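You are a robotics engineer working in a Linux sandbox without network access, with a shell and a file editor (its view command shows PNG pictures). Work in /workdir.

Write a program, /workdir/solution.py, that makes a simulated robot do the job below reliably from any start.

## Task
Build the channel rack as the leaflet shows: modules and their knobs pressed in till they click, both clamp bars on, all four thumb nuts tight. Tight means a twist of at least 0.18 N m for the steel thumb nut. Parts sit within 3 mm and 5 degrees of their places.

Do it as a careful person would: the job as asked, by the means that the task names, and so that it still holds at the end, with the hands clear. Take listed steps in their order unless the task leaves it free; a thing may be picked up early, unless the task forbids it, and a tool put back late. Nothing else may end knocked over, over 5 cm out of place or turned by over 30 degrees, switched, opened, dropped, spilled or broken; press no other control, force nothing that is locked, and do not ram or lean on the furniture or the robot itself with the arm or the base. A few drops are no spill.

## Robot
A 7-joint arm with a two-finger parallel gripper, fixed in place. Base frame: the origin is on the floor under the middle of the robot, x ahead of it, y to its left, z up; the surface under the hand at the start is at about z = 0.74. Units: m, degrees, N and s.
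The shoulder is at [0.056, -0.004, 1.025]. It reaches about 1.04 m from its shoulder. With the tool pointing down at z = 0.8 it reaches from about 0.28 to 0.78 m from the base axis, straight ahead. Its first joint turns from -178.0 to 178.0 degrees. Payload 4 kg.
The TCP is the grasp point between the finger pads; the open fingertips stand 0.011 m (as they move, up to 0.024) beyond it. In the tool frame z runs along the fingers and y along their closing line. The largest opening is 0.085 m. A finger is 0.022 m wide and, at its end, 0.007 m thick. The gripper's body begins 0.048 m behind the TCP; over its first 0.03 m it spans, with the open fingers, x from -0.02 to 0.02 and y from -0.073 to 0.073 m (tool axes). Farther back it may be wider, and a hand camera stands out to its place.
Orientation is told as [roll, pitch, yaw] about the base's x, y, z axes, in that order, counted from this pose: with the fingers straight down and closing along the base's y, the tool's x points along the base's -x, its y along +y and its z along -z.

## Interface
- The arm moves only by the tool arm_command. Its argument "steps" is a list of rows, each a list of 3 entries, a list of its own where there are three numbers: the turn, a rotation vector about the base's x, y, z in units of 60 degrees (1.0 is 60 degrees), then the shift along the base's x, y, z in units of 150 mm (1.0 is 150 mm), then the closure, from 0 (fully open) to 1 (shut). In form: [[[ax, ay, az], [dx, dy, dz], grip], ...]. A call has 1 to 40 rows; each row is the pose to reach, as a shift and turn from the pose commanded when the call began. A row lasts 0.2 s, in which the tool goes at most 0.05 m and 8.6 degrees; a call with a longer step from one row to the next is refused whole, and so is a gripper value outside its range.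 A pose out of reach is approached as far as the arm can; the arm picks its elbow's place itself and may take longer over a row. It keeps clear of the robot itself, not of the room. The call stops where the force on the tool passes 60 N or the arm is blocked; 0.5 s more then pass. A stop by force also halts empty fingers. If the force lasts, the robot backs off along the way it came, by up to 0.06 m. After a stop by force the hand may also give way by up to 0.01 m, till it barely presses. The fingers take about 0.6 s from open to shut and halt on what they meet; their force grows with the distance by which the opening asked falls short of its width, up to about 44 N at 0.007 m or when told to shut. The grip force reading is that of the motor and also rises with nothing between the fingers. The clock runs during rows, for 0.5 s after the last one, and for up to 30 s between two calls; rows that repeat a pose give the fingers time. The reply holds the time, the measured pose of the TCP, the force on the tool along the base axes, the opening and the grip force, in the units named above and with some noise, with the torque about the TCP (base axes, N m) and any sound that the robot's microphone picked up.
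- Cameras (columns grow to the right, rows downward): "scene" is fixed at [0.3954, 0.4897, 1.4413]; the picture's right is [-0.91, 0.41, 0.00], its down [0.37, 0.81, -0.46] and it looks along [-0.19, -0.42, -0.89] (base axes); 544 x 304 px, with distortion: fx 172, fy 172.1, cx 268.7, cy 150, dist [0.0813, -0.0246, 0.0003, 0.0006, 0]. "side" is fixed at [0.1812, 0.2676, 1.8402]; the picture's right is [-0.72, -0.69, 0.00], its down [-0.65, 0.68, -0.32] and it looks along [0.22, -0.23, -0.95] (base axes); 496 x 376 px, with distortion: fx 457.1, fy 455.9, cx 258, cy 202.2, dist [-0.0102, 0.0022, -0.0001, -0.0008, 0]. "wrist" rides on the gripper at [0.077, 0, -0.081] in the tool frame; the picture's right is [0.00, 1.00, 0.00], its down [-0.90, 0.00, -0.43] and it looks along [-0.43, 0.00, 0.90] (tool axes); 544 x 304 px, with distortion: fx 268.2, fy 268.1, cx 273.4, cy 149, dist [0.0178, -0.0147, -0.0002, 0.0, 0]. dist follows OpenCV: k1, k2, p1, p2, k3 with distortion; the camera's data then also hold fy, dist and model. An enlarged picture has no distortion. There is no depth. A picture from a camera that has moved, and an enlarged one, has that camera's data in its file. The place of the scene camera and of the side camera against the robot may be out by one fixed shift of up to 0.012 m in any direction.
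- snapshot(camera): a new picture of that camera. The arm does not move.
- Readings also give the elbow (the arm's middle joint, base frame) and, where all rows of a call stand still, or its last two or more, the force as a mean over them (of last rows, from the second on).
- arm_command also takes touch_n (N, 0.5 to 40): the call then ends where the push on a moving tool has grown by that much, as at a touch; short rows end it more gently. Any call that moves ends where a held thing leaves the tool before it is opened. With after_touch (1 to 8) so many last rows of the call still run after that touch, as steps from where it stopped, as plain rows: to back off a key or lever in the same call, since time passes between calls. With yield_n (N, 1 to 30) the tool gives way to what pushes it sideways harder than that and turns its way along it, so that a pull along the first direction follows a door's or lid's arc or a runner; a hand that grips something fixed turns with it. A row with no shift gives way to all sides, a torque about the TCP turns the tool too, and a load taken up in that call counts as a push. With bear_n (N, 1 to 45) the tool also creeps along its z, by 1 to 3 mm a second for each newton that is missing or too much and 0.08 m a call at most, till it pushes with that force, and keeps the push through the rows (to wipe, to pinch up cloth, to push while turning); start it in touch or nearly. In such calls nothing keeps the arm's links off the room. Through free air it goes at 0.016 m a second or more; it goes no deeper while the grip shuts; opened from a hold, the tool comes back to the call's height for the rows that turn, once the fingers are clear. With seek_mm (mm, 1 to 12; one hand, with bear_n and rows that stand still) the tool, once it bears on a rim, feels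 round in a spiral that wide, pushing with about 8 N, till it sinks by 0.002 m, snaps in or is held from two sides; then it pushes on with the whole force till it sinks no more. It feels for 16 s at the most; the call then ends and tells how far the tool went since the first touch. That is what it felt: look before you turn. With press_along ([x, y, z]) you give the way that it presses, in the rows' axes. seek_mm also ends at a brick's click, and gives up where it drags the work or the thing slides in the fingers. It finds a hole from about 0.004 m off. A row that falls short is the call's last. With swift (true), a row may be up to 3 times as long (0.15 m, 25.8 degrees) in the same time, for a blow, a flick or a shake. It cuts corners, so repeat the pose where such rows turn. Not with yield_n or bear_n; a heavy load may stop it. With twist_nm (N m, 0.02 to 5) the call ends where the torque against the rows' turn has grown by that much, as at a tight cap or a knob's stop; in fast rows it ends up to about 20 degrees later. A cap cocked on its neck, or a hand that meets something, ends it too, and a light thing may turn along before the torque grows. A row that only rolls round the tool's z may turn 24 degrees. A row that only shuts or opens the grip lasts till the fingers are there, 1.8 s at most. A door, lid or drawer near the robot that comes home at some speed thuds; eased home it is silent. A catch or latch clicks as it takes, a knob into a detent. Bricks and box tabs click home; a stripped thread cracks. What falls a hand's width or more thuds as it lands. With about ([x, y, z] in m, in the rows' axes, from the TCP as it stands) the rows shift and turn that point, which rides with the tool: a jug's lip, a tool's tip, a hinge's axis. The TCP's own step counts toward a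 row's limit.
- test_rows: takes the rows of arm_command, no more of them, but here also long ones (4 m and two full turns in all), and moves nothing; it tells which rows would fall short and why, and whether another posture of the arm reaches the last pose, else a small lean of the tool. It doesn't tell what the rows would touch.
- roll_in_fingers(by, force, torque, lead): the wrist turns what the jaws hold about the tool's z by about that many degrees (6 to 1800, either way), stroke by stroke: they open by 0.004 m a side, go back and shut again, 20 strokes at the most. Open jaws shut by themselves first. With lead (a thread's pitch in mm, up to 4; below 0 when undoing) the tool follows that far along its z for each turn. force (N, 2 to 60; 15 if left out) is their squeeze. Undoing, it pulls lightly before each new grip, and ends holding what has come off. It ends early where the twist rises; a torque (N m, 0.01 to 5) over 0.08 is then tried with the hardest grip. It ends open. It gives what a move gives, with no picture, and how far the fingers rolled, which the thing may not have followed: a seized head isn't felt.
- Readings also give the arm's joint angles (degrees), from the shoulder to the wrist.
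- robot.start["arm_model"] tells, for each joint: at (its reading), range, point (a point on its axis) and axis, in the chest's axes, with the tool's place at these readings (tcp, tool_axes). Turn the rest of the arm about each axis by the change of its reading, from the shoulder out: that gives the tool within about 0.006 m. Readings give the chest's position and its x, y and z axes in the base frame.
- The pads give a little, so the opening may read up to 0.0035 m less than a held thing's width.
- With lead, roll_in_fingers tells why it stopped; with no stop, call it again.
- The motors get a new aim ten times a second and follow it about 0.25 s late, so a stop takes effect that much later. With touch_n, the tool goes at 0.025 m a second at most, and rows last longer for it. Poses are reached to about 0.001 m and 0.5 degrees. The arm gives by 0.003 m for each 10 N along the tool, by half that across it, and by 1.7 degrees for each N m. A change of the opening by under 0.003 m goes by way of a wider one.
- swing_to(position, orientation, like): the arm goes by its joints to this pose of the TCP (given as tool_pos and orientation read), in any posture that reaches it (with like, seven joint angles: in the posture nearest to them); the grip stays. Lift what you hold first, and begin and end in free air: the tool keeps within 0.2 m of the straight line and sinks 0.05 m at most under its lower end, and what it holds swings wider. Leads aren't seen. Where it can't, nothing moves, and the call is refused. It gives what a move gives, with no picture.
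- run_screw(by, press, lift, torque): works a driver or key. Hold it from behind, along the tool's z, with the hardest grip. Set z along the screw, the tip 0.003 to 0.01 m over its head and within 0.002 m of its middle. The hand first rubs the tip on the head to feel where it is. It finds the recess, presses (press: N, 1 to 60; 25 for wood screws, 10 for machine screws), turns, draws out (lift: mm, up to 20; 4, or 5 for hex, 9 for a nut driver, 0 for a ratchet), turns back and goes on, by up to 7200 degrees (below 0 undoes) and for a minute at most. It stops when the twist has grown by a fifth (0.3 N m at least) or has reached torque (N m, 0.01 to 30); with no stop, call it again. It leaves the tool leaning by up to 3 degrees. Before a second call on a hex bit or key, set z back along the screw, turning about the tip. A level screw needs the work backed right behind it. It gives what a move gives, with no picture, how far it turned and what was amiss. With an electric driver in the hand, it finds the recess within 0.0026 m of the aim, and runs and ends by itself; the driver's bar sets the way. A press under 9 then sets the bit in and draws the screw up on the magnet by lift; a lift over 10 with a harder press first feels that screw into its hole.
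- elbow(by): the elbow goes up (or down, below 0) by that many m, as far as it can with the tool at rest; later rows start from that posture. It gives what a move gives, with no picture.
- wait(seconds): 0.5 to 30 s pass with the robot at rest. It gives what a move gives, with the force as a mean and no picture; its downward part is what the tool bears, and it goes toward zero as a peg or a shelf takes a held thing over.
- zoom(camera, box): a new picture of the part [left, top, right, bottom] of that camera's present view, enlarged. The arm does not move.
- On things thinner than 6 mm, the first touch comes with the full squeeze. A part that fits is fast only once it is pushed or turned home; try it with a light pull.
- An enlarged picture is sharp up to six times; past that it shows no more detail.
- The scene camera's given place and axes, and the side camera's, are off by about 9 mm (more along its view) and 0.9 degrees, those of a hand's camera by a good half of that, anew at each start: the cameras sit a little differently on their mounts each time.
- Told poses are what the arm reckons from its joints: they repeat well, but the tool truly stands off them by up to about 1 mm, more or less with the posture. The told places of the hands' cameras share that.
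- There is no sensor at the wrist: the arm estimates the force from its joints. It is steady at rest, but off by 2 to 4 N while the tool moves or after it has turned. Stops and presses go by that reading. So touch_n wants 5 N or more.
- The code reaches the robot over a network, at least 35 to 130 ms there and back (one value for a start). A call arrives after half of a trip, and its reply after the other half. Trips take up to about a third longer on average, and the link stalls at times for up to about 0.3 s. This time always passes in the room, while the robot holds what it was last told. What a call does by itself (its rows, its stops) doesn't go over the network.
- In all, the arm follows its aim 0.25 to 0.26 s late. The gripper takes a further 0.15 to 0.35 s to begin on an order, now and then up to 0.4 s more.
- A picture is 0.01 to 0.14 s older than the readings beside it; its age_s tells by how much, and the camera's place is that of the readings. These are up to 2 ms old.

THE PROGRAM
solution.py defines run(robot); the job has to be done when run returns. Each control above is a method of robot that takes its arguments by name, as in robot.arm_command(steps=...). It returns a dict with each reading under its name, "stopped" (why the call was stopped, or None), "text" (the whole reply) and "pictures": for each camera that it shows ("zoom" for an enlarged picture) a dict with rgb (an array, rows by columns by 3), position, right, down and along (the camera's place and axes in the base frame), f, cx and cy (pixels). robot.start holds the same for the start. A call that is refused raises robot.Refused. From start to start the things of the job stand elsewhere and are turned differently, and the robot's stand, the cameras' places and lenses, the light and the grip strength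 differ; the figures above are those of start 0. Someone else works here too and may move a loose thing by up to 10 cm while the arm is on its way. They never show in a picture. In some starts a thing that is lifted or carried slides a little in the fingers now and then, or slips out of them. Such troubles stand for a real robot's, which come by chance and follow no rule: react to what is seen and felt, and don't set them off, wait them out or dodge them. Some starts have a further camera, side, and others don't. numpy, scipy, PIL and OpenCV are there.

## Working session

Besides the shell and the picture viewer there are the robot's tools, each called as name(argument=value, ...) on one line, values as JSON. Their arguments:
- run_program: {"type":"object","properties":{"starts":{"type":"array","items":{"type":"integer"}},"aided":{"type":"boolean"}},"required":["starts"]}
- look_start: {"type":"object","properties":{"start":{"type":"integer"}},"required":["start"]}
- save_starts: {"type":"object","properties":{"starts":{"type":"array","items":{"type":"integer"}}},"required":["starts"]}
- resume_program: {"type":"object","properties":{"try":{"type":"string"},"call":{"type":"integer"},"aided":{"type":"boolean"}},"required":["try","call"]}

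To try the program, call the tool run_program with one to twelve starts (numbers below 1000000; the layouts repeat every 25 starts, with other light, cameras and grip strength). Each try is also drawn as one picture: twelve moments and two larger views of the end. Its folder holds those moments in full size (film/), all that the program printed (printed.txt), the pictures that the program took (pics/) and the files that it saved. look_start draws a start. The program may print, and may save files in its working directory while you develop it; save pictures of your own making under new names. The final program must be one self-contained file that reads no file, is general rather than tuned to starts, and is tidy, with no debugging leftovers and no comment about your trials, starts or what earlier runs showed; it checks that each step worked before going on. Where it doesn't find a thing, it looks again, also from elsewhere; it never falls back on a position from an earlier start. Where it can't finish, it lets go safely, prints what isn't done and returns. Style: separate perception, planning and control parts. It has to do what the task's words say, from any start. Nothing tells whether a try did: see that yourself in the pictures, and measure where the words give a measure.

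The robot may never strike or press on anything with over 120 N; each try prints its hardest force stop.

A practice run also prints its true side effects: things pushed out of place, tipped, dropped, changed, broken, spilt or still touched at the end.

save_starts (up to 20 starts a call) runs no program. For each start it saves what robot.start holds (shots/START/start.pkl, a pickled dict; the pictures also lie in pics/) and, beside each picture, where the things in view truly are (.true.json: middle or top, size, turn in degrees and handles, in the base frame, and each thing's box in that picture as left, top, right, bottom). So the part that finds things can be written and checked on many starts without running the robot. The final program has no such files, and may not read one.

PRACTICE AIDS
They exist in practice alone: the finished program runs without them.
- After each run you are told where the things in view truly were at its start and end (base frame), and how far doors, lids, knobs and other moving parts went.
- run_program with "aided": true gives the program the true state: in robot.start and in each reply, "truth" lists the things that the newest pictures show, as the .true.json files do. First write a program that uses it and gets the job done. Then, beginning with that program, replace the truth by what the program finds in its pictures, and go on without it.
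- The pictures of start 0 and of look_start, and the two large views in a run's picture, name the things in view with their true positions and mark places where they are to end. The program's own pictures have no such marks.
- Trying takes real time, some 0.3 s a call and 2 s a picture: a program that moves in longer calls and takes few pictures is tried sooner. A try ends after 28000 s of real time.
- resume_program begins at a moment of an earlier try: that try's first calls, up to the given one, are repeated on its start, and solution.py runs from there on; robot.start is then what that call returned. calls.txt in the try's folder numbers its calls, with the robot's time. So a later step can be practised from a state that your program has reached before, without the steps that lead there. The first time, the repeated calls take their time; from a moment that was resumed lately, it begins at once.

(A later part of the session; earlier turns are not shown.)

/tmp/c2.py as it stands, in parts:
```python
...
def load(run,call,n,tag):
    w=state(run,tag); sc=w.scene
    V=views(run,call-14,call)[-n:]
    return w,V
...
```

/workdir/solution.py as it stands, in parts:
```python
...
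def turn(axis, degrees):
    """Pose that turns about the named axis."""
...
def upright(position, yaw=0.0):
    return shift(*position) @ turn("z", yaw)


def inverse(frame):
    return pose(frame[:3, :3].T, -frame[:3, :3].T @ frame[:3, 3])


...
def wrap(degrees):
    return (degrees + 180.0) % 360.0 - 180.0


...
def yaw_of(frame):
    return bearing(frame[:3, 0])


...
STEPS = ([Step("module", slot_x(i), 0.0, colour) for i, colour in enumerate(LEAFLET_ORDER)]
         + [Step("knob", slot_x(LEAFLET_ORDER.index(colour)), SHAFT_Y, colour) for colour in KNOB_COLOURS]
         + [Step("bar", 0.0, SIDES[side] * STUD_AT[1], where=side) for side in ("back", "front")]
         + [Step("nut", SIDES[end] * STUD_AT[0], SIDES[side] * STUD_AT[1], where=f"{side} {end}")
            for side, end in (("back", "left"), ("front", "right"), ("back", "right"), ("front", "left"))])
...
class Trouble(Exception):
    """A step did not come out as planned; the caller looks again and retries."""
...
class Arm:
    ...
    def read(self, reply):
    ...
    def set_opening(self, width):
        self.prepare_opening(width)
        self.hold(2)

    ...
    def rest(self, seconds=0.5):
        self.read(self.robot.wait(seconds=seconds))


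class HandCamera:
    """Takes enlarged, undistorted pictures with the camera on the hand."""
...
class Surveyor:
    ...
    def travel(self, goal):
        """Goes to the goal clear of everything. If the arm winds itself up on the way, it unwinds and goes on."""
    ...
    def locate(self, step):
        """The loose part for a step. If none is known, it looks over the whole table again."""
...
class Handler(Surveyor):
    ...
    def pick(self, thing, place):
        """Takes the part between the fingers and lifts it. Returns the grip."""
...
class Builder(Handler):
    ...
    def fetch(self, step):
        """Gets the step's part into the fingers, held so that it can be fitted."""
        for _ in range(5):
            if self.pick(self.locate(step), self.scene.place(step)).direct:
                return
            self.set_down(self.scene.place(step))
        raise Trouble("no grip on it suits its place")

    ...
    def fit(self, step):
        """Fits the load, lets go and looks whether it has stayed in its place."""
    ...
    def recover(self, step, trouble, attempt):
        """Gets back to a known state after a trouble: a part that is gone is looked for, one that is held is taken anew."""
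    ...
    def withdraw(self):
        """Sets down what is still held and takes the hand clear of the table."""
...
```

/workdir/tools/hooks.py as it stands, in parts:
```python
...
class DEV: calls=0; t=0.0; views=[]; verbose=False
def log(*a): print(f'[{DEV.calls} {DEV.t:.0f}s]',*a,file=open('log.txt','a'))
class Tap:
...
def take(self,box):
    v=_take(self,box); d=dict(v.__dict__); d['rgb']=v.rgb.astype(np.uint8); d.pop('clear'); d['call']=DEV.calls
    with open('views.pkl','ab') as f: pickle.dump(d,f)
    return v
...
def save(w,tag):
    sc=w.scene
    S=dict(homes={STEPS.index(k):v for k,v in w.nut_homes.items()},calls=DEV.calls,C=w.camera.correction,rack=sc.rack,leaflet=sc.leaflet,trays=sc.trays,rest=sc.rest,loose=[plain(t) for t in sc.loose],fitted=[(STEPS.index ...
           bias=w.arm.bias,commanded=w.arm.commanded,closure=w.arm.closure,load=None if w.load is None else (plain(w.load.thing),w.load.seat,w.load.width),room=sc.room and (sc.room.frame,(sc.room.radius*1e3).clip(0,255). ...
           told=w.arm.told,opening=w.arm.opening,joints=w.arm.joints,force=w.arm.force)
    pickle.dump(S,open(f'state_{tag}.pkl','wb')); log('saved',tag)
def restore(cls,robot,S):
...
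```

```bash
cd /workdir; cat src/70_build.py; cat tools/hooks.py; cat tools/sum.sh; cat tools/ed.py
```

```text
class Builder(Handler):
    """Fits the parts to the rack, step by step, and checks each step."""

    ATTEMPTS = 14
    NUT_OPENING, SNUG_TWIST = 2 * NUT_RADIUS + 8 * MM, 0.26

    def __init__(self, robot):
        super().__init__(robot)
        self.nut_homes = {}

    def fetch(self, step):
        """Gets the step's part into the fingers, held so that it can be fitted."""
        for _ in range(5):
            if self.pick(self.locate(step), self.scene.place(step)).direct:
                return
            self.set_down(self.scene.place(step))
        raise Trouble("no grip on it suits its place")

    def sight(self, step, place):
        """Corrects a pose on the rack by what the camera sees of the rack from here."""
        scene = self.scene
        if step.kind == "knob":
            expected = scene.rack @ shift(step.x, 0.0, PLATE[2])
            view = self.mask(self.camera.frame(extent("knob", place, 25 * MM)))
            fit = measure(joined(dial_outline, plate_outline), view, expected, 3 * MM, (2, 2, 0.2, 0.1, 0.1, 0.3))
        else:
            expected, fit = scene.rack, self.fit_rack(self.camera.take(HandCamera.WHOLE))
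        note("rack", None, fit, expected)
        if fit.support < 0.5:
            raise Trouble("the rack is not where it was seen")
        seen = fit.pose @ inverse(expected) @ place
        return upright(seen[:3, 3], yaw_of(seen))

    def approach(self, step, height):
        """Holds the load above its place and measures both. Returns the part's pose when it is home."""
        load, scene = self.load, self.scene
        for _ in range(3):
            place = self.planner.delivery(step.kind, load.seat, load.width, scene.place(step), scene.obstacles(load.thing))
            if place is None:
                raise Trouble("there is no room for the hand at the rack")
            self.travel(raised(place, height) @ inverse(load.seat))
            if self.check_load() < 5 * MM:
                break
        home = self.sight(step, place)
        self.arm.sounds = ""
        return home

    def clicked(self):
        return "snap" in self.arm.sounds or "click" in self.arm.sounds

    def height_over(self, home):
        return (self.arm.pose @ self.load.seat)[2, 3] - home[2, 3]

    def fit_module(self, step):
        """Feeds the module in with its foot swung forward, past the connector, and presses till it clicks."""
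        home = self.approach(step, MODULE_HEIGHT + 22 * MM)
        self.arm.move(raised(home, 54 * MM) @ inverse(self.load.seat), speed=0.05)
        left = self.lower(raised(home, 38 * MM), 10.0)
        note("entered", left, self.arm.force)
        if left > 9 * MM:
            self.arm.seek(3 * MM, 10.0)
            note("sought", self.height_over(home))
            if self.height_over(home) > 49 * MM:
                raise Trouble("it does not enter its slot")
        tilted = home @ shift(0.0, -0.4 * MM, -17 * MM) @ turn("x", -2.2) @ shift(z=17 * MM)
        self.lower(raised(tilted, 20 * MM), 13.0)
        left = self.lower(raised(tilted, 7 * MM), 11.0)
        note("inner", left, self.arm.force)
        if left > 5 * MM:
            raise Trouble("it has caught in its slot")
        self.lower(raised(home, -8 * MM), 15.0)
        note("pressed", self.height_over(home), self.arm.sounds.strip(), self.arm.force)
        for _ in range(2):
            if not self.clicked() and self.height_over(home) < 4 * MM:
                self.lower(raised(home, -16 * MM), 14.0, speed=0.012)
                note("pressed harder", self.height_over(home), self.arm.sounds.strip(), self.arm.force)
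        if not self.clicked():
            raise Trouble("it did not click")
        return home

    def fit_knob(self, step):
        home = self.approach(step, 40 * MM)
        self.arm.move(raised(home, 14 * MM) @ inverse(self.load.seat), speed=0.04)
        self.lower(raised(home, -8 * MM), 7.0, speed=0.012)
        note("entered", self.height_over(home), self.arm.sounds.strip(), self.arm.force)
        if not self.clicked():
            self.arm.seek(2.5 * MM, 14.0)
            note("sought", self.height_over(home), self.arm.sounds.strip())
        if not self.clicked():
            raise Trouble("it did not click")
        return home

    def fit_bar(self, step):
        home = self.approach(step, 55 * MM)
        self.arm.move(raised(home, 28 * MM) @ inverse(self.load.seat), speed=0.04)
        self.lower(raised(home, -6 * MM), 7.0, speed=0.012)
        self.check_load()
        note("lowered", self.height_over(home), self.arm.force)
        if self.height_over(home) > 7 * MM:
            self.arm.seek(5 * MM, 10.0)
            self.check_load()
            note("sought", self.height_over(home))
        if self.height_over(home) > 7 * MM:
            raise Trouble("it does not go onto the studs")
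        return home

    def fit_nut(self, step):
        """Sets the nut on its stud, where it sinks as far as the start of the thread."""
        home = self.approach(step, 45 * MM)
        self.arm.move(raised(home, 17 * MM) @ inverse(self.load.seat), speed=0.04)
        self.lower(home, 6.0, speed=0.012)
        note("lowered", self.height_over(home), self.arm.force)
        if self.height_over(home) > 10.5 * MM:
            self.arm.seek(2.5 * MM, 10.0)
            note("sought", self.height_over(home))
        if not 3.5 * MM < self.height_over(home) < 10.5 * MM:
            raise Trouble("it does not go onto the stud")
        return raised(home, self.height_over(home))

    def fit(self, step):
        """Fits the load, lets go and looks whether it has stayed in its place."""
        thing = self.load.thing
        home = {"module": self.fit_module, "knob": self.fit_knob, "bar": self.fit_bar, "nut": self.fit_nut}[step.kind](step)
        self.let_go()
        view = self.camera.frame(extent(step.kind, home))
        radius = (0.0, 3 * MM) if step.kind == "bar" else 3 * MM
        fit = measure(outline_of(thing), view, home, radius, (2, 2, 0.3, 0.1, 0.1, 0.5))
        note("seated", thing, fit, home)
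        if not self.clicked() and (fit.support < 0.5 or apart(fit.pose, home) > 4 * MM):
            raise Mislaid("it has not stayed in its place", thing)
        thing.pose = home if step.kind == "nut" else self.scene.place(step)
        self.scene.loose.remove(thing)
        self.scene.fitted[step] = thing

    def gauge_nut(self, step):
        """How far a nut has still to go down its stud. The first look, before it is turned, fixes its axis."""
        nut = self.scene.fitted[step]
        self.arm.prepare_opening(self.NUT_OPENING)
        self.travel(self.planner.nut_grip(raised(nut.pose, 25 * MM), self.scene.back))
        view = self.camera.frame(extent("nut", nut.pose, 14 * MM))
        if step in self.nut_homes:
            fit = max((fit_pose([view], nut_outline, raised(self.nut_homes[step], height), (0.2, 0.2, 2, 0.01, 0.01, 0.01),
                                reaches=FINE) for height in np.arange(-1.0, 8.0) * MM), key=lambda fit: fit.support)
        else:
            fit = measure(nut_outline, view, nut.pose, 3 * MM, (3, 3, 0.01, 0.01, 0.01, 0.01))
        note("gauged", nut, fit, nut.pose)
        if fit.support < 0.6:
            self.nut_homes.pop(step, None)
            self.scene.loose.append(self.scene.fitted.pop(step))
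            raise Mislaid("it is not on its stud", nut)
        return fit.pose[2, 3] - self.nut_homes.setdefault(step, raised(fit.pose, -THREAD_TRAVEL))[2, 3]

    def grip_slips(self, tool):
        """Turns on slowly with the hardest grip. The jaws ride up over a corner only if the nut stays behind."""
        arm, openings = self.arm, []
        arm.roll(tool)
        arm.set_opening(0.0)
        for angle in np.arange(0.0, 43.0, 7.0):
            arm.roll(tool @ turn("z", angle))
            openings.append(arm.opening)
        arm.set_opening(self.NUT_OPENING)
        note("openings", np.array(openings) * 1e3)
        return np.max(openings - np.minimum.accumulate(openings)) > 0.45 * MM

    def tighten(self, step):
        """Runs the nut down, stroke by stroke, till the twist is reached and the hardest grip slips on it."""
        arm, height = self.arm, self.gauge_nut(step)
        home = self.nut_homes[step]
        sweep = self.planner.sweep(home, self.NUT_OPENING, self.scene.fitted[step])
        if sweep is None:
            raise Trouble("there is no room to turn it")
        heading, angle = sweep
        note("sweep", wrap(heading - self.scene.back), angle)
        self.travel(self.planner.nut_grip(raised(home, height + 20 * MM), heading))
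        if arm.feel(self.planner.nut_grip(raised(home, height), heading), 7.0) > 3 * MM:
            raise Trouble("the fingers met something")
        tight = False
        while not tight and height > -2.5 * THREAD_PITCH:
            tool = self.planner.nut_grip(raised(home, max(height - 0.3 * MM, 0.0)), heading)
            arm.roll(tool)
            arm.set_opening(0.0)
            if abs(arm.opening - 2 * NUT_RADIUS) > 3 * MM:
                raise Trouble("the fingers missed it")
            resisted = not arm.roll(tool @ turn("z", angle), twist_nm=self.SNUG_TWIST)
            height -= THREAD_PITCH * max(abs(wrap(heading - yaw_of(arm.aim))), 45.0) / 360.0
            arm.set_opening(self.NUT_OPENING)
            tight = resisted and self.grip_slips(tool)
        note("run down", height, tight)
        arm.move(raised(arm.aim, 30 * MM))
        if not tight or self.gauge_nut(step) > 2 * MM:
            raise Trouble("it is not tight on the bar")

    def recover(self, step, trouble, attempt):
        """Gets back to a known state after a trouble: a part that is gone is looked for, one that is held is taken anew."""
        mislaid = trouble.thing if isinstance(trouble, Mislaid) else None
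        if self.load and not self.holding():
            mislaid = self.load.thing
            mislaid.pose, self.load = self.arm.pose @ self.load.seat, None
            note("LOST", mislaid, pv(mislaid.pose), pv(inverse(self.scene.rack) @ mislaid.pose), self.arm.sounds.strip()[-20:])
        self.back_off()
        if mislaid in self.scene.loose:
            self.find_again(mislaid)
        elif self.load and (self.load.thing.fallen or attempt % 2 == 0):
            self.set_down(self.scene.place(step))

    def carry_out(self, step):
        trouble = None
        for attempt in range(self.ATTEMPTS):
            try:
                if trouble:
                    self.recover(step, trouble, attempt)
                if step not in self.scene.fitted:
                    if self.load is None:
                        self.fetch(step)
                    self.fit(step)
                if step.kind == "nut":
                    self.tighten(step)
                return
            except Trouble as error:
                trouble = error
                print(f"{step}: {trouble}")
                note("TROUBLE", step, trouble)
        raise Impasse(f"{self.ATTEMPTS} attempts failed")

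    def withdraw(self):
        """Sets down what is still held and takes the hand clear of the table."""
        with contextlib.suppress(Trouble):
            if not self.holding():
                self.load = None
            self.back_off()
            if self.load:
                self.set_down(self.scene.rack)
        with contextlib.suppress(Trouble):
            self.travel(self.planner.recess(self.scene.rack))


def run(robot):
    builder, left = Builder(robot), list(STEPS)
    try:
        builder.explore()
        save(builder, "survey")
        while left:
            builder.carry_out(left[0])
            save(builder, str(left[0]).replace(" ", ""))
            left.pop(0)
    except (Trouble, Impasse, robot.Refused) as reason:
        print(f"Stopped: {reason}.")
        builder.scene and builder.scene.room and save(builder, "fail")
    if builder.scene:
        builder.withdraw()
    print("Not done: " + ", ".join(map(str, left)) + "." if left else "The rack is built.")
# ---- development hooks ----
import time,pickle,base64,re,traceback
np.set_printoptions(precision=2,suppress=True,linewidth=200)
def pv(T): return np.r_[T[:3,3]*1e3,Rotation.from_matrix(T[:3,:3]).as_euler('xyz',degrees=True)]
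class DEV: calls=0; t=0.0; views=[]; verbose=False
def log(*a): print(f'[{DEV.calls} {DEV.t:.0f}s]',*a,file=open('log.txt','a'))
class Tap:
    def __init__(s,robot): s.r=robot; s.start=robot.start; s.Refused=robot.Refused
    def __getattr__(s,name):
        def call(**k):
            r=getattr(s.r,name)(**k); DEV.calls+=1; DEV.t=r.get('t',DEV.t); DEV.reply=r
            if name not in('zoom','snapshot'):
                o={a:b for a,b in k.items() if a!='steps'}
                extra=' '.join(l for l in r['text'].split('\n') if not re.match(r'(t|tool_pos|orientation|wrist_force|moment|gripper_width|grasp_force|joint angles|elbow|chest position|chest axes|mean force|joints allow[^:]*):',l))
                extra=re.sub(r'stopped in row.*','',extra)
                if DEV.verbose or (extra and name!='elbow' and 'snap' not in extra) or (r.get('stopped') and not re.search('as much as was asked|by the amount asked',r['stopped'])): log(name,len(k.get('steps',[])),o,'pos',np.array(r.get('tool_pos',[0]))*1e3,'F',r.get('mean force',r.get('wrist_force')),'M',r.get('moment'),'w',r.get('gripper_width'),'|',str(r.get('stopped'))[:75],'|',extra)
                j=r.get('joint angles')
                if j is not None and (j[1]<0 or j[5]<0 or abs(j[4])>140): log('ODD',name,j)
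            return r
        return call
_take=HandCamera.take
def take(self,box):
    v=_take(self,box); d=dict(v.__dict__); d['rgb']=v.rgb.astype(np.uint8); d.pop('clear'); d['call']=DEV.calls
    with open('views.pkl','ab') as f: pickle.dump(d,f)
    return v
HandCamera.take=take
def note(tag,*a):
    if len(a)==3 and isinstance(a[1],Fit):
        log(tag,a[0],'d',to_twist(inverse(a[2])@a[1].pose)*([1e3]*3+[57.3]*3),f'sup {a[1].support:.2f} seen {a[1].seen:.2f}')
        with open('fits.pkl','ab') as f: pickle.dump((DEV.calls,tag,None if a[0] is None else a[0].kind,a[1].pose,a[2]),f)
    else: log(tag,*[round(x*1e3,1) if isinstance(x,float) and abs(x)<.2 else x for x in a])
def plain(th): return (th.kind,th.pose,th.rgb,th.quality,th.colour,th.fallen)
def save(w,tag):
    sc=w.scene
    S=dict(homes={STEPS.index(k):v for k,v in w.nut_homes.items()},calls=DEV.calls,C=w.camera.correction,rack=sc.rack,leaflet=sc.leaflet,trays=sc.trays,rest=sc.rest,loose=[plain(t) for t in sc.loose],fitted=[(STEPS.index(k),plain(t)) for k,t in sc.fitted.items()],
           bias=w.arm.bias,commanded=w.arm.commanded,closure=w.arm.closure,load=None if w.load is None else (plain(w.load.thing),w.load.seat,w.load.width),room=sc.room and (sc.room.frame,(sc.room.radius*1e3).clip(0,255).astype(np.uint8)),lens=(w.camera.f,w.camera.centre,w.camera.size),kin=dict(w.kinematics.__dict__),
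           told=w.arm.told,opening=w.arm.opening,joints=w.arm.joints,force=w.arm.force)
    pickle.dump(S,open(f'state_{tag}.pkl','wb')); log('saved',tag)
def restore(cls,robot,S):
    w=cls.__new__(cls); a=w.arm=Arm.__new__(Arm); a.robot=robot; K=Kinematics.__new__(Kinematics); K.__dict__.update(S['kin']); a.kinematics=w.kinematics=K
    for k in('bias','commanded','closure','told','opening','joints','force'): setattr(a,k,S[k])
    a.stopped=None; a.sounds=''; a.text=''
    c=w.camera=HandCamera.__new__(HandCamera); c.arm=a; c.correction=S['C']; c.f,c.centre,c.size=S['lens']
    sc=w.scene=Scene(S['rack']); sc.leaflet=S['leaflet']; sc.trays=S['trays']; sc.rest=S.get('rest'); sc.loose=[Thing(*t) for t in S['loose']]; sc.fitted={STEPS[t[0] if len(t)==2 else i]:Thing(*(t[1] if len(t)==2 else t)) for i,t in enumerate(S['fitted'])}
    sc.room=Room.__new__(Room); sc.room.frame,sc.room.radius=S['room'][0],S['room'][1]/1e3
    w.nut_homes={STEPS[k]:v for k,v in S.get('homes',{}).items()}
    w.planner=Planner(K,sc); w.load=None if S['load'] is None else Load(Thing(*S['load'][0]),*S['load'][1:]); DEV.calls=S['calls']
    if w.load: w.load.thing=min((t for t in sc.loose if t.kind==w.load.thing.kind),key=lambda t:apart(t.pose,w.load.thing.pose))
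    return w
#!/bin/bash
# troubles of a batch: sum.sh NNN [pattern]
for d in runs/$1_start*; do echo "== $d $(tail -1 $d/log.txt | cut -c1-40)"; grep -E "${2:-TROUBLE|LOST|UNWIND|Error|sought|harder|thud|survey [0-9]|out of reach}" $d/log.txt | sed -e 's/  */ /g' | cut -c1-${3:-170}; done
def sub(path, old, new):
    path='/workdir/src/'+path
    s=open(path).read()
    assert s.count(old)==1, (s.count(old), path, old[:70])
    open(path,'w').write(s.replace(old,new))
def cut(path, start, end, new):
    path='/workdir/src/'+path
    s=open(path).read()
    assert s.count(start)==1, (s.count(start), start)
    a=s.index(start); b=s.index(end,a+1) if end else len(s)
    open(path,'w').write(s[:a]+new+s[b:])
```

```bash
cd /workdir; cat exp13.py; cat exp8.py; ls runs | tail -30; grep -n "LOST" runs/03[0-9]*/log.txt | grep bar | cut -c1-220
```

```text
def run(robot):
  try:
    w=restore(Builder,Tap(robot),STATE); sc=w.scene; arm=w.arm; step=STEPS[13]
    def truth(): return [(np.round(np.array(t['centre'])*1e3).tolist(),t.get('yaw'),t.get('tilt')) for t in DEV.reply.get('truth',[]) if 'bar' in t['name']]
    for k in range(5):
        c=[t for t in sc.loose if t.fallen]
        if not c: break
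        if k==0: c[0].pose=squared_up(c[0].pose)
        save(w,f'bar{k}')
        try:
            w.pick(c[0],sc.place(step)); arm.rest(1.0); log('M',DEV.reply['moment'],arm.force); w.camera.take(HandCamera.WHOLE); log('TRUTH',truth())
            w.set_down(sc.place(step))
        except Trouble as e:
            log('TROUBLE',step,e); w.recover(step,e,1)
        log('TRUTH',truth())
    w.withdraw()
  except Exception as e:
    log(traceback.format_exc()); print(repr(e))


def run(robot):
  try:
    w=restore(Builder,Tap(robot),STATE); sc=w.scene; arm=w.arm
    for t in sc.loose: t.pose=sc.standing(t.kind,t.pose) if t.kind!='bar' else t.pose
    for step in STEPS:
        if step not in sc.fitted: w.carry_out(step); save(w,str(step).replace(' ',''))
    w.withdraw()
  except Exception as e:
    log(traceback.format_exc()); print(repr(e))
032_start117
032_start118
032_start119
032_start120
032_start121
032_start122
032_start123
032_start124
033_start100
033_start101
033_start103
033_start104
034_start100
034_start101
034_start103
034_start104
035_start103
036_start103
037_start125
037_start126
037_start127
037_start128
037_start129
037_start130
037_start131
037_start132
037_start133
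037_start134
037_start135
037_start136
runs/032_start115/log.txt:123:[278 548s] LOST bar [ 362.53 -445.73  871.37    0.92    0.72 -134.74] [-4.9  29.72 68.61  0.92  0.72 -0.16] snap
runs/032_start124/log.txt:138:[313 589s] LOST bar [ 329.99 -261.37  789.43   -5.7    -0.02 -135.16] [  18.67 -158.65  -12.8    -5.7    -0.02    3.3 ] snap
runs/037_start128/log.txt:123:[273 521s] LOST bar [ 471.85 -150.21  871.45    5.88   -0.07  -89.91] [   4.72 -114.33   69.49    5.88   -0.07   -1.12] snap
runs/037_start129/log.txt:138:[369 720s] LOST bar [ 390.6  -321.05  871.61    5.2     0.3  -134.9 ] [ -3.3  -79.24  68.97   5.2    0.3    0.2 ] snap
runs/037_start129/log.txt:219:[679 1824s] LOST bar [ 361.98 -539.8  1062.78  -73.31   -6.33  159.09] [171.38  55.51 260.13 -73.31  -6.33 -65.81] 
runs/037_start132/log.txt:138:[321 614s] LOST bar [ 297.21 -294.02  789.7     0.2     0.   -135.02] [  10.46 -184.18  -12.55    0.2     0.      2.62] 
```

```bash
cd /workdir; cat > exp14.py <<'E'

def truth(): return [(np.round(np.array(t['centre'])*1e3).tolist(),t.get('yaw'),t.get('tilt')) for t in DEV.reply.get('truth',[]) if 'bar' in t['name']]
def run(robot):
  try:
    S=min(STATES,key=lambda S:np.linalg.norm(S['told'][:3,3]-robot.start['tool_pos'])+np.linalg.norm(S['joints']-robot.start['joint angles'])/100)
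    w=restore(Builder,Tap(robot),S); sc=w.scene; arm=w.arm
    step=next(s for s in STEPS if s not in sc.fitted)
    rng=np.random.default_rng(int(abs(sc.rack[0,3])*1e4))
    th=w.locate(step); w.pick(th,sc.place(step))
    place=sc.rack@upright((rng.uniform(-.01,.01),rng.uniform(-.088,-.081),.069),rng.uniform(-1,1))
    if abs(wrap(yaw_of(place@inverse(w.load.seat))-yaw_of(arm.aim)))>90: place=place@turn('z',180)
    w.travel(place@inverse(w.load.seat))
    arm.set_opening(0.06); arm.rest(1.0); w.camera.take(HandCamera.WHOLE); log('TRUTH',truth())
    trouble=Trouble('dropped')
    for attempt in range(1,w.ATTEMPTS):
        try:
            if trouble: w.recover(step,trouble,attempt)
            log('TRUTH',truth()); save(w,f'try{attempt}')
            if w.load is None: w.fetch(step)
            w.fit(step); log('FITTED',attempt,truth()); break
        except Trouble as e:
            trouble=e; log('TROUBLE',step,e)
    w.withdraw()
  except Exception as e:
    log(traceback.format_exc()); print(repr(e))
E
cat > mkm.sh <<'E'
#!/bin/bash
# usage: mkm.sh experiment.py state1.pkl state2.pkl ...
exp=$1; shift
cat src/*.py tools/hooks.py > solution.py
python3 - "$@" >> solution.py <<'P'
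import sys,base64,pickle,zlib
print('import zlib; STATES=[]')
for p in sys.argv[1:]:
    b=open(p,'rb').read(); print('STATES.append(pickle.loads(zlib.decompress(base64.b64decode(%r))))'%base64.b64encode(zlib.compress(b))); print(p,'resume at call',pickle.loads(b)['calls'],file=sys.stderr)
P
cat $exp >> solution.py; python3 -m py_compile solution.py
E
chmod +x mkm.sh; ./mkm.sh exp14.py runs/037_start125/state_greenknob.pkl runs/037_start126/state_greenknob.pkl runs/037_start127/state_backbar.pkl runs/037_start130/state_greenknob.pkl runs/037_start133/state_backbar.pkl runs/037_start134/state_greenknob.pkl runs/037_start129/state_greenknob.pkl; ls -la solution.py
```

```text
-rw-r--r-- 1 agent agent 387893 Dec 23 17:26 solution.py
runs/037_start125/state_greenknob.pkl resume at call 382
runs/037_start126/state_greenknob.pkl resume at call 319
runs/037_start127/state_backbar.pkl resume at call 535
runs/037_start130/state_greenknob.pkl resume at call 314
runs/037_start133/state_backbar.pkl resume at call 291
runs/037_start134/state_greenknob.pkl resume at call 263
runs/037_start129/state_greenknob.pkl resume at call 359
```

resume_program(try="037_start134", call=263, aided=true)

```text
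start 134: the program ran to its end; ended at 631 s after 58 calls; force stops 0; side effects: none; picture: runs/038_start134/film.png
truly, at the start (base frame, m): rack case middle [0.349, -0.428, 0.785], turned -136.0 degrees; clamp bar middle [0.221, -0.305, 0.761], turned -135.0 degrees; clamp bar middle [0.257, -0.34, 0.761], turned -135.0 degrees; white power module middle [0.152, -0.585, 0.781], turned -119.0 degrees; red preamp module middle [0.449, -0.156, 0.781], turned -135.0 degrees; yellow gate module middle [0.615, -0.219, 0.781], turned -135.0 degrees; blue equaliser module middle [0.551, -0.084, 0.781], turned -179.0 degrees; orange compressor module middle [0.564, -0.271, 0.781], turned -135.0 degrees; purple delay module middle [0.667, -0.168, 0.781], turned -135.0 degrees; green output module middle [0.695, -0.083, 0.777], turned 49.0 degrees; red knob middle [0.065, -0.379, 0.749], turned -21.0 degrees; yellow knob middle [0.39, -0.552, 0.749], turned -168.0 degrees; blue knob middle [0.189, -0.785, 0.749], turned -70.0 degrees; orange knob middle [0.106, -0.345, 0.749], turned -94.0 degrees; purple knob middle [0.032, -0.587, 0.753], turned 148.0 degrees; green knob middle [0.181, -0.871, 0.749], turned -153.0 degrees
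truly, at the end (base frame, m): rack case middle [0.349, -0.428, 0.785], turned -136.0 degrees; clamp bar middle [0.39, -0.47, 0.812], turned -136.0 degrees; clamp bar middle [0.289, -0.366, 0.745], turned -136.0 degrees; white power module middle [0.44, -0.341, 0.792], turned -136.0 degrees; red preamp module middle [0.409, -0.37, 0.792], turned -136.0 degrees; yellow gate module middle [0.379, -0.399, 0.792], turned -136.0 degrees; blue equaliser module middle [0.349, -0.428, 0.792], turned -136.0 degrees; orange compressor module middle [0.318, -0.457, 0.792], turned -136.0 degrees; purple delay module middle [0.288, -0.486, 0.792], turned -136.0 degrees; green output module middle [0.258, -0.515, 0.792], turned -136.0 degrees; red knob middle [0.422, -0.383, 0.818], turned 22.0 degrees; yellow knob middle [0.391, -0.412, 0.818], turned -6.0 degrees; blue knob middle [0.361, -0.441, 0.818], turned -66.0 degrees; orange knob middle [0.331, -0.47, 0.818], turned -58.0 degrees; purple knob middle [0.3, -0.499, 0.818], turned -166.0 degrees; green knob middle [0.27, -0.528, 0.818], turned -117.0 degrees
```

resume_program(try="037_start133", call=291, aided=true)

```text
start 133: the program ran to its end; ended at 1748 s after 303 calls; force stops 0; side effects: none; picture: runs/039_start133/film.png
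truly, at the start (base frame, m): rack case middle [0.512, 0.039, 0.785], turned -85.0 degrees; clamp bar middle [0.319, 0.05, 0.761], turned -90.0 degrees; clamp bar middle [0.369, 0.05, 0.761], turned -90.0 degrees; white power module middle [0.457, -0.337, 0.781], turned -175.0 degrees; red preamp module middle [0.384, 0.294, 0.781], turned -88.0 degrees; yellow gate module middle [0.562, 0.379, 0.781], turned 97.0 degrees; blue equaliser module middle [0.379, 0.44, 0.781], turned -88.0 degrees; orange compressor module middle [0.545, 0.299, 0.781], turned -88.0 degrees; purple delay module middle [0.552, 0.561, 0.777], turned 99.0 degrees; green output module middle [0.381, 0.367, 0.781], turned -88.0 degrees; red knob middle [0.592, -0.198, 0.753], turned 172.0 degrees; yellow knob middle [0.268, -0.236, 0.749], turned 9.0 degrees; blue knob middle [0.263, -0.3, 0.749], turned 147.0 degrees; orange knob middle [0.436, -0.238, 0.753], turned -112.0 degrees; purple knob middle [0.267, -0.121, 0.749], turned -4.0 degrees; green knob middle [0.396, -0.245, 0.753], turned -2.0 degrees
truly, at the end (base frame, m): rack case middle [0.512, 0.039, 0.785], turned -85.0 degrees; clamp bar middle [0.427, 0.03, 0.745], turned -85.0 degrees; clamp bar middle [0.571, 0.043, 0.812], turned -85.0 degrees; white power module middle [0.501, 0.165, 0.792], turned -85.0 degrees; red preamp module middle [0.505, 0.123, 0.792], turned -85.0 degrees; yellow gate module middle [0.508, 0.081, 0.792], turned -85.0 degrees; blue equaliser module middle [0.512, 0.039, 0.792], turned -85.0 degrees; orange compressor module middle [0.515, -0.002, 0.792], turned -85.0 degrees; purple delay module middle [0.518, -0.044, 0.792], turned -85.0 degrees; green output module middle [0.522, -0.086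, 0.792], turned -85.0 degrees; red knob middle [0.523, 0.125, 0.818], turned -162.0 degrees; yellow knob middle [0.526, 0.083, 0.818], turned 32.0 degrees; blue knob middle [0.529, 0.041, 0.818], turned 176.0 degrees; orange knob middle [0.533, -0.001, 0.818], turned -67.0 degrees; purple knob middle [0.536, -0.043, 0.818], turned 30.0 degrees; green knob middle [0.54, -0.085, 0.818], turned 37.0 degrees
```

```bash
cd /workdir; ls runs | tail -3; for d in $(ls -d runs/03[89]*); do echo == $d; sed -e 's/  */ /g' $d/log.txt | cut -c1-230; done
```

```text
037_start136
038_start134
039_start133
== runs/038_start134
[265 497s] bar look bar d [ 0.15 0.45 0.76 -0. -0. -0.01] sup 0.86 seen 1.00
[265 497s] bar rack None d [ 0.07 -0.06 0.74 -0.06 0.15 -0.01] sup 0.85 seen 0.48
[267 502s] close look bar d [-0. -0.59 -0.01 0. 0. -0.01] sup 0.91 seen 0.66
[270 507s] gripped bar [ 0.12 0. 16.79 -180. 0. 0. ] 16.1 0.0
[273 513s] arm_command 2 {} pos [ 289.2 -366.7 889.5] F [-0.99, -0.91, -1.67] M [0.24, 0.02, -0.07] w 0.0605 | None | heard: thud
[275 515s] TRUTH [([221.0, -305.0, 761.0], -135.0, 0), ([289.0, -366.0, 745.0], -136.0, 0)]
[275 515s] LOST bar [ 288.86 -366.07 872.89 0. -0.1 -136.2 ] [ 0.45 -86.17 69.34 0. -0.1 0.12] thud
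[288 537s] found bar 0 of 1
[288 537s] guesses [(0.36, array([ 291., -365., 751.]), 7), (0.29, array([ 260., -394., 750.]), 179), (0.26, array([ 305., -332., 751.]), 84), (0.25, array([ 224., -429., 749.]), 179), (0.24, array([ 345., -312., 757.]), 69)]
[297 576s] examined bar 3 - sup 0.89 seen 2.0 [ 288. -367. 751. 0. 0. 44.] 0
[297 576s] TRUTH [([221.0, -305.0, 761.0], -135.0, 0), ([289.0, -366.0, 745.0], -136.0, 0)]
[297 576s] saved try1
[300 592s] bar look bar d [ 0.44 0.66 0.72 -0. -0.01 -0.1 ] sup 0.90 seen 1.00
[300 592s] bar rack None d [ 0.15 0.41 0.86 -0.09 0.13 0.02] sup 0.88 seen 0.37
[302 599s] close look bar d [-0. -0.43 0.07 0. 0. 0.09] sup 0.83 seen 0.66
[305 604s] gripped bar [ 0.36 0. 17.37 -180. 0. 0. ] 16.4 6.000000000000026
[308 610s] in hand bar d [ 0.02 -0.58 -0.08 0. 0.78 -0.09] sup 0.63 seen 0.16
[309 610s] rack None d [ 0.17 -0.3 0.39 0.07 -0.02 0.04] sup 0.77 seen 0.26
[312 614s] in hand bar d [ 0.01 0.28 -0.04 0. 0.6 -0. ] sup 0.84 seen 0.14
[312 614s] lowered 21.7 [ 0. -0.7 -1.4]
[313 620s] arm_command 2 {'bear_n': 10.0, 'seek_mm': 5.0, 'press_along': [0.0, 0.0, -1.0]} pos [ 389.5 -471.4 833.7] F [-0.34, -0.13, 3.76] M [0.13, -0.3, -0.01] w 0.0161 | stopped in row 2: it sank and bears again, or is held fro
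[315 621s] in hand bar d [-0. 0.2 0.09 -0. -0.95 0.1 ] sup 0.50 seen 0.15
[315 621s] sought -0.8
[318 624s] seated bar d [-1.09 -0.66 0.03 -0. 0.01 -0. ] sup 0.92 seen 0.66
[318 624s] FITTED 1 [([390.0, -470.0, 812.0], -136.0, 0), ([289.0, -366.0, 745.0], -136.0, 0)]
== runs/039_start133
[293 551s] bar look bar d [-0.23 -0.04 -0.19 -0. 0.01 -0.16] sup 0.96 seen 0.94
[293 551s] bar rack None d [-0.26 0.05 0.58 -0.1 0.1 0.06] sup 0.92 seen 0.47
[295 565s] close look bar d [-0. 0.03 -0.02 0. 0. 0.01] sup 0.99 seen 0.57
[298 570s] gripped bar [ 20.8 0. 18.22 -180. 0. 0. ] 16.7 11.999999999999988
[303 578s] TRUTH [([427.0, 30.0, 745.0], -85.0, 0), ([571.0, 43.0, 812.0], -85.0, 0)]
[303 578s] LOST bar [426.61 29.68 871.66 0. 0. -85.1 ] [ 3.39 -85.59 68.46 0. 0. 0.23] 
[316 601s] found bar 0 of 1
[316 601s] guesses [(0.48, array([427., 31., 746.]), 3), (0.36, array([423., 71., 753.]), 110), (0.34, array([430., -8., 756.]), 71), (0.3, array([446., -55., 824.]), 100), (0.29, array([419., 117., 749.]), 179)]
[325 639s] examined bar 3 - sup 0.96 seen 2.0 [428. 31. 750. 0. 0. -85.] 0
[325 639s] TRUTH [([427.0, 30.0, 745.0], -85.0, 0), ([571.0, 43.0, 812.0], -85.0, 0)]
[325 639s] saved try1
[325 639s] pull None
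[325 639s] TROUBLE front bar there was no way to grasp it as it lay
[338 691s] found bar 0 of 1
[338 691s] guesses [(0.47, array([428., 31., 746.]), 7), (0.36, array([423., 69., 756.]), 109), (0.35, array([431., -15., 758.]), 109), (0.3, array([420., 108., 755.]), 69), (0.3, array([435., -51., 749.]), 179)]
[347 728s] examined bar 3 - sup 0.96 seen 2.0 [428. 31. 750. 0. 0. 95.] 0
[347 728s] TRUTH [([427.0, 30.0, 745.0], -85.0, 0), ([571.0, 43.0, 812.0], -85.0, 0)]
[347 728s] saved try2
[347 728s] pull None
[347 728s] TROUBLE front bar there was no way to grasp it as it lay
[360 781s] found bar 0 of 1
[360 781s] guesses [(0.46, array([427., 31., 746.]), 5), (0.36, array([423., 71., 755.]), 71), (0.35, array([431., -17., 758.]), 107), (0.28, array([437., -74., 747.]), 1)]
[369 818s] examined bar 3 - sup 0.97 seen 2.0 [427. 31. 750. 0. 0. -85.] 0
[369 818s] TRUTH [([427.0, 30.0, 745.0], -85.0, 0), ([571.0, 43.0, 812.0], -85.0, 0)]
[369 818s] saved try3
[369 818s] pull None
[369 818s] TROUBLE front bar there was no way to grasp it as it lay
[382 871s] found bar 0 of 1
[382 871s] guesses [(0.47, array([427., 30., 746.]), 1), (0.36, array([423., 71., 750.]), 2), (0.34, array([431., -16., 755.]), 110)]
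[391 908s] examined bar 3 - sup 0.96 seen 2.0 [427. 32. 750. 0. 0. -85.] 0
[391 908s] TRUTH [([427.0, 30.0, 745.0], -85.0, 0), ([571.0, 43.0, 812.0], -85.0, 0)]
[391 908s] saved try4
[391 908s] pull None
[391 908s] TROUBLE front bar there was no way to grasp it as it lay
[404 962s] found bar 0 of 1
[404 962s] guesses [(0.47, array([427., 30., 745.]), 4), (0.35, array([431., -16., 758.]), 108), (0.34, array([422., 82., 757.]), 108), (0.29, array([439., -97., 761.]), 107)]
[413 999s] examined bar 3 - sup 0.96 seen 2.0 [428. 31. 750. 0. 0. -85.] 0
[413 999s] TRUTH [([427.0, 30.0, 745.0], -85.0, 0), ([571.0, 43.0, 812.0], -85.0, 0)]
[413 999s] saved try5
[413 999s] pull None
[413 999s] TROUBLE front bar there was no way to grasp it as it lay
[426 1052s] found bar 0 of 1
[426 1052s] guesses [(0.45, array([427., 31., 747.]), 2), (0.35, array([423., 71., 755.]), 109), (0.35, array([431., -17., 757.]), 109), (0.28, array([ 440., -111., 761.]), 107)]
[435 1089s] examined bar 3 - sup 0.97 seen 2.0 [427. 32. 750. 0. 0. 95.] 0
[435 1089s] TRUTH [([427.0, 30.0, 745.0], -85.0, 0), ([571.0, 43.0, 812.0], -85.0, 0)]
[435 1089s] saved try6
[435 1089s] pull None
[435 1089s] TROUBLE front bar there was no way to grasp it as it lay
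[449 1142s] found bar 0 of 1
[449 1142s] guesses [(0.49, array([427., 31., 746.]), 4), (0.36, array([423., 70., 755.]), 109), (0.35, array([431., -14., 757.]), 109)]
[458 1179s] examined bar 3 - sup 0.96 seen 2.0 [428. 31. 750. 0. 0. -85.] 0
[458 1179s] TRUTH [([427.0, 30.0, 745.0], -85.0, 0), ([571.0, 43.0, 812.0], -85.0, 0)]
[458 1179s] saved try7
[458 1179s] pull None
[458 1179s] TROUBLE front bar there was no way to grasp it as it lay
[471 1232s] found bar 0 of 1
[471 1232s] guesses [(0.46, array([427., 31., 747.]), 179), (0.35, array([423., 69., 754.]), 70), (0.34, array([431., -18., 757.]), 71)]
[480 1268s] examined bar 3 - sup 0.97 seen 2.0 [428. 31. 750. 0. 0. 95.] 0
[480 1268s] TRUTH [([427.0, 30.0, 745.0], -85.0, 0), ([571.0, 43.0, 812.0], -85.0, 0)]
[480 1268s] saved try8
[480 1268s] pull None
[480 1268s] TROUBLE front bar there was no way to grasp it as it lay
[493 1320s] found bar 0 of 1
[493 1320s] guesses [(0.46, array([427., 30., 747.]), 1), (0.36, array([423., 69., 756.]), 71), (0.35, array([430., -6., 755.]), 71)]
[502 1356s] examined bar 3 - sup 0.96 seen 2.0 [427. 32. 750. 0. 0. 95.] 0
[502 1356s] TRUTH [([427.0, 30.0, 745.0], -85.0, 0), ([571.0, 43.0, 812.0], -85.0, 0)]
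[502 1356s] saved try9
[502 1356s] pull None
[502 1356s] TROUBLE front bar there was no way to grasp it as it lay
[515 1408s] found bar 0 of 1
[515 1408s] guesses [(0.47, array([427., 31., 746.]), 3), (0.36, array([423., 67., 754.]), 108), (0.33, array([430., -6., 754.]), 70), (0.3, array([419., 117., 749.]), 178), (0.28, array([ 439., -100., 760.]), 73)]
[524 1444s] examined bar 3 - sup 0.97 seen 2.0 [428. 31. 750. 0. 0. 95.] 0
[524 1444s] TRUTH [([427.0, 30.0, 745.0], -85.0, 0), ([571.0, 43.0, 812.0], -85.0, 0)]
[524 1444s] saved try10
[524 1444s] pull None
[524 1444s] TROUBLE front bar there was no way to grasp it as it lay
[537 1496s] found bar 0 of 1
[537 1496s] guesses [(0.46, array([427., 31., 747.]), 2), (0.36, array([423., 72., 754.]), 109), (0.34, array([431., -17., 758.]), 109)]
[545 1530s] examined bar 3 - sup 0.97 seen 2.0 [427. 32. 750. 0. 0. -85.] 0
[545 1530s] TRUTH [([427.0, 30.0, 745.0], -85.0, 0), ([571.0, 43.0, 812.0], -85.0, 0)]
[545 1530s] saved try11
[545 1530s] pull None
[545 1530s] TROUBLE front bar there was no way to grasp it as it lay
[558 1582s] found bar 0 of 1
[558 1582s] guesses [(0.49, array([427., 31., 746.]), 176), (0.36, array([423., 66., 758.]), 108), (0.35, array([431., -12., 751.]), 180), (0.3, array([419., 119., 748.]), 178)]
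[567 1616s] examined bar 3 - sup 0.97 seen 2.0 [428. 31. 750. 0. 0. 95.] 0
[567 1616s] TRUTH [([427.0, 30.0, 745.0], -85.0, 0), ([571.0, 43.0, 812.0], -85.0, 0)]
[567 1616s] saved try12
[567 1616s] pull None
[567 1616s] TROUBLE front bar there was no way to grasp it as it lay
[581 1671s] found bar 0 of 1
[581 1671s] guesses [(0.47, array([427., 31., 746.]), 4), (0.36, array([423., 67., 756.]), 109), (0.34, array([431., -13., 750.]), 179)]
[590 1708s] examined bar 3 - sup 0.97 seen 2.0 [427. 32. 750. 0. 0. -85.] 0
[590 1708s] TRUTH [([427.0, 30.0, 745.0], -85.0, 0), ([571.0, 43.0, 812.0], -85.0, 0)]
[590 1708s] saved try13
[590 1708s] pull None
[590 1708s] TROUBLE front bar there was no way to grasp it as it lay
```

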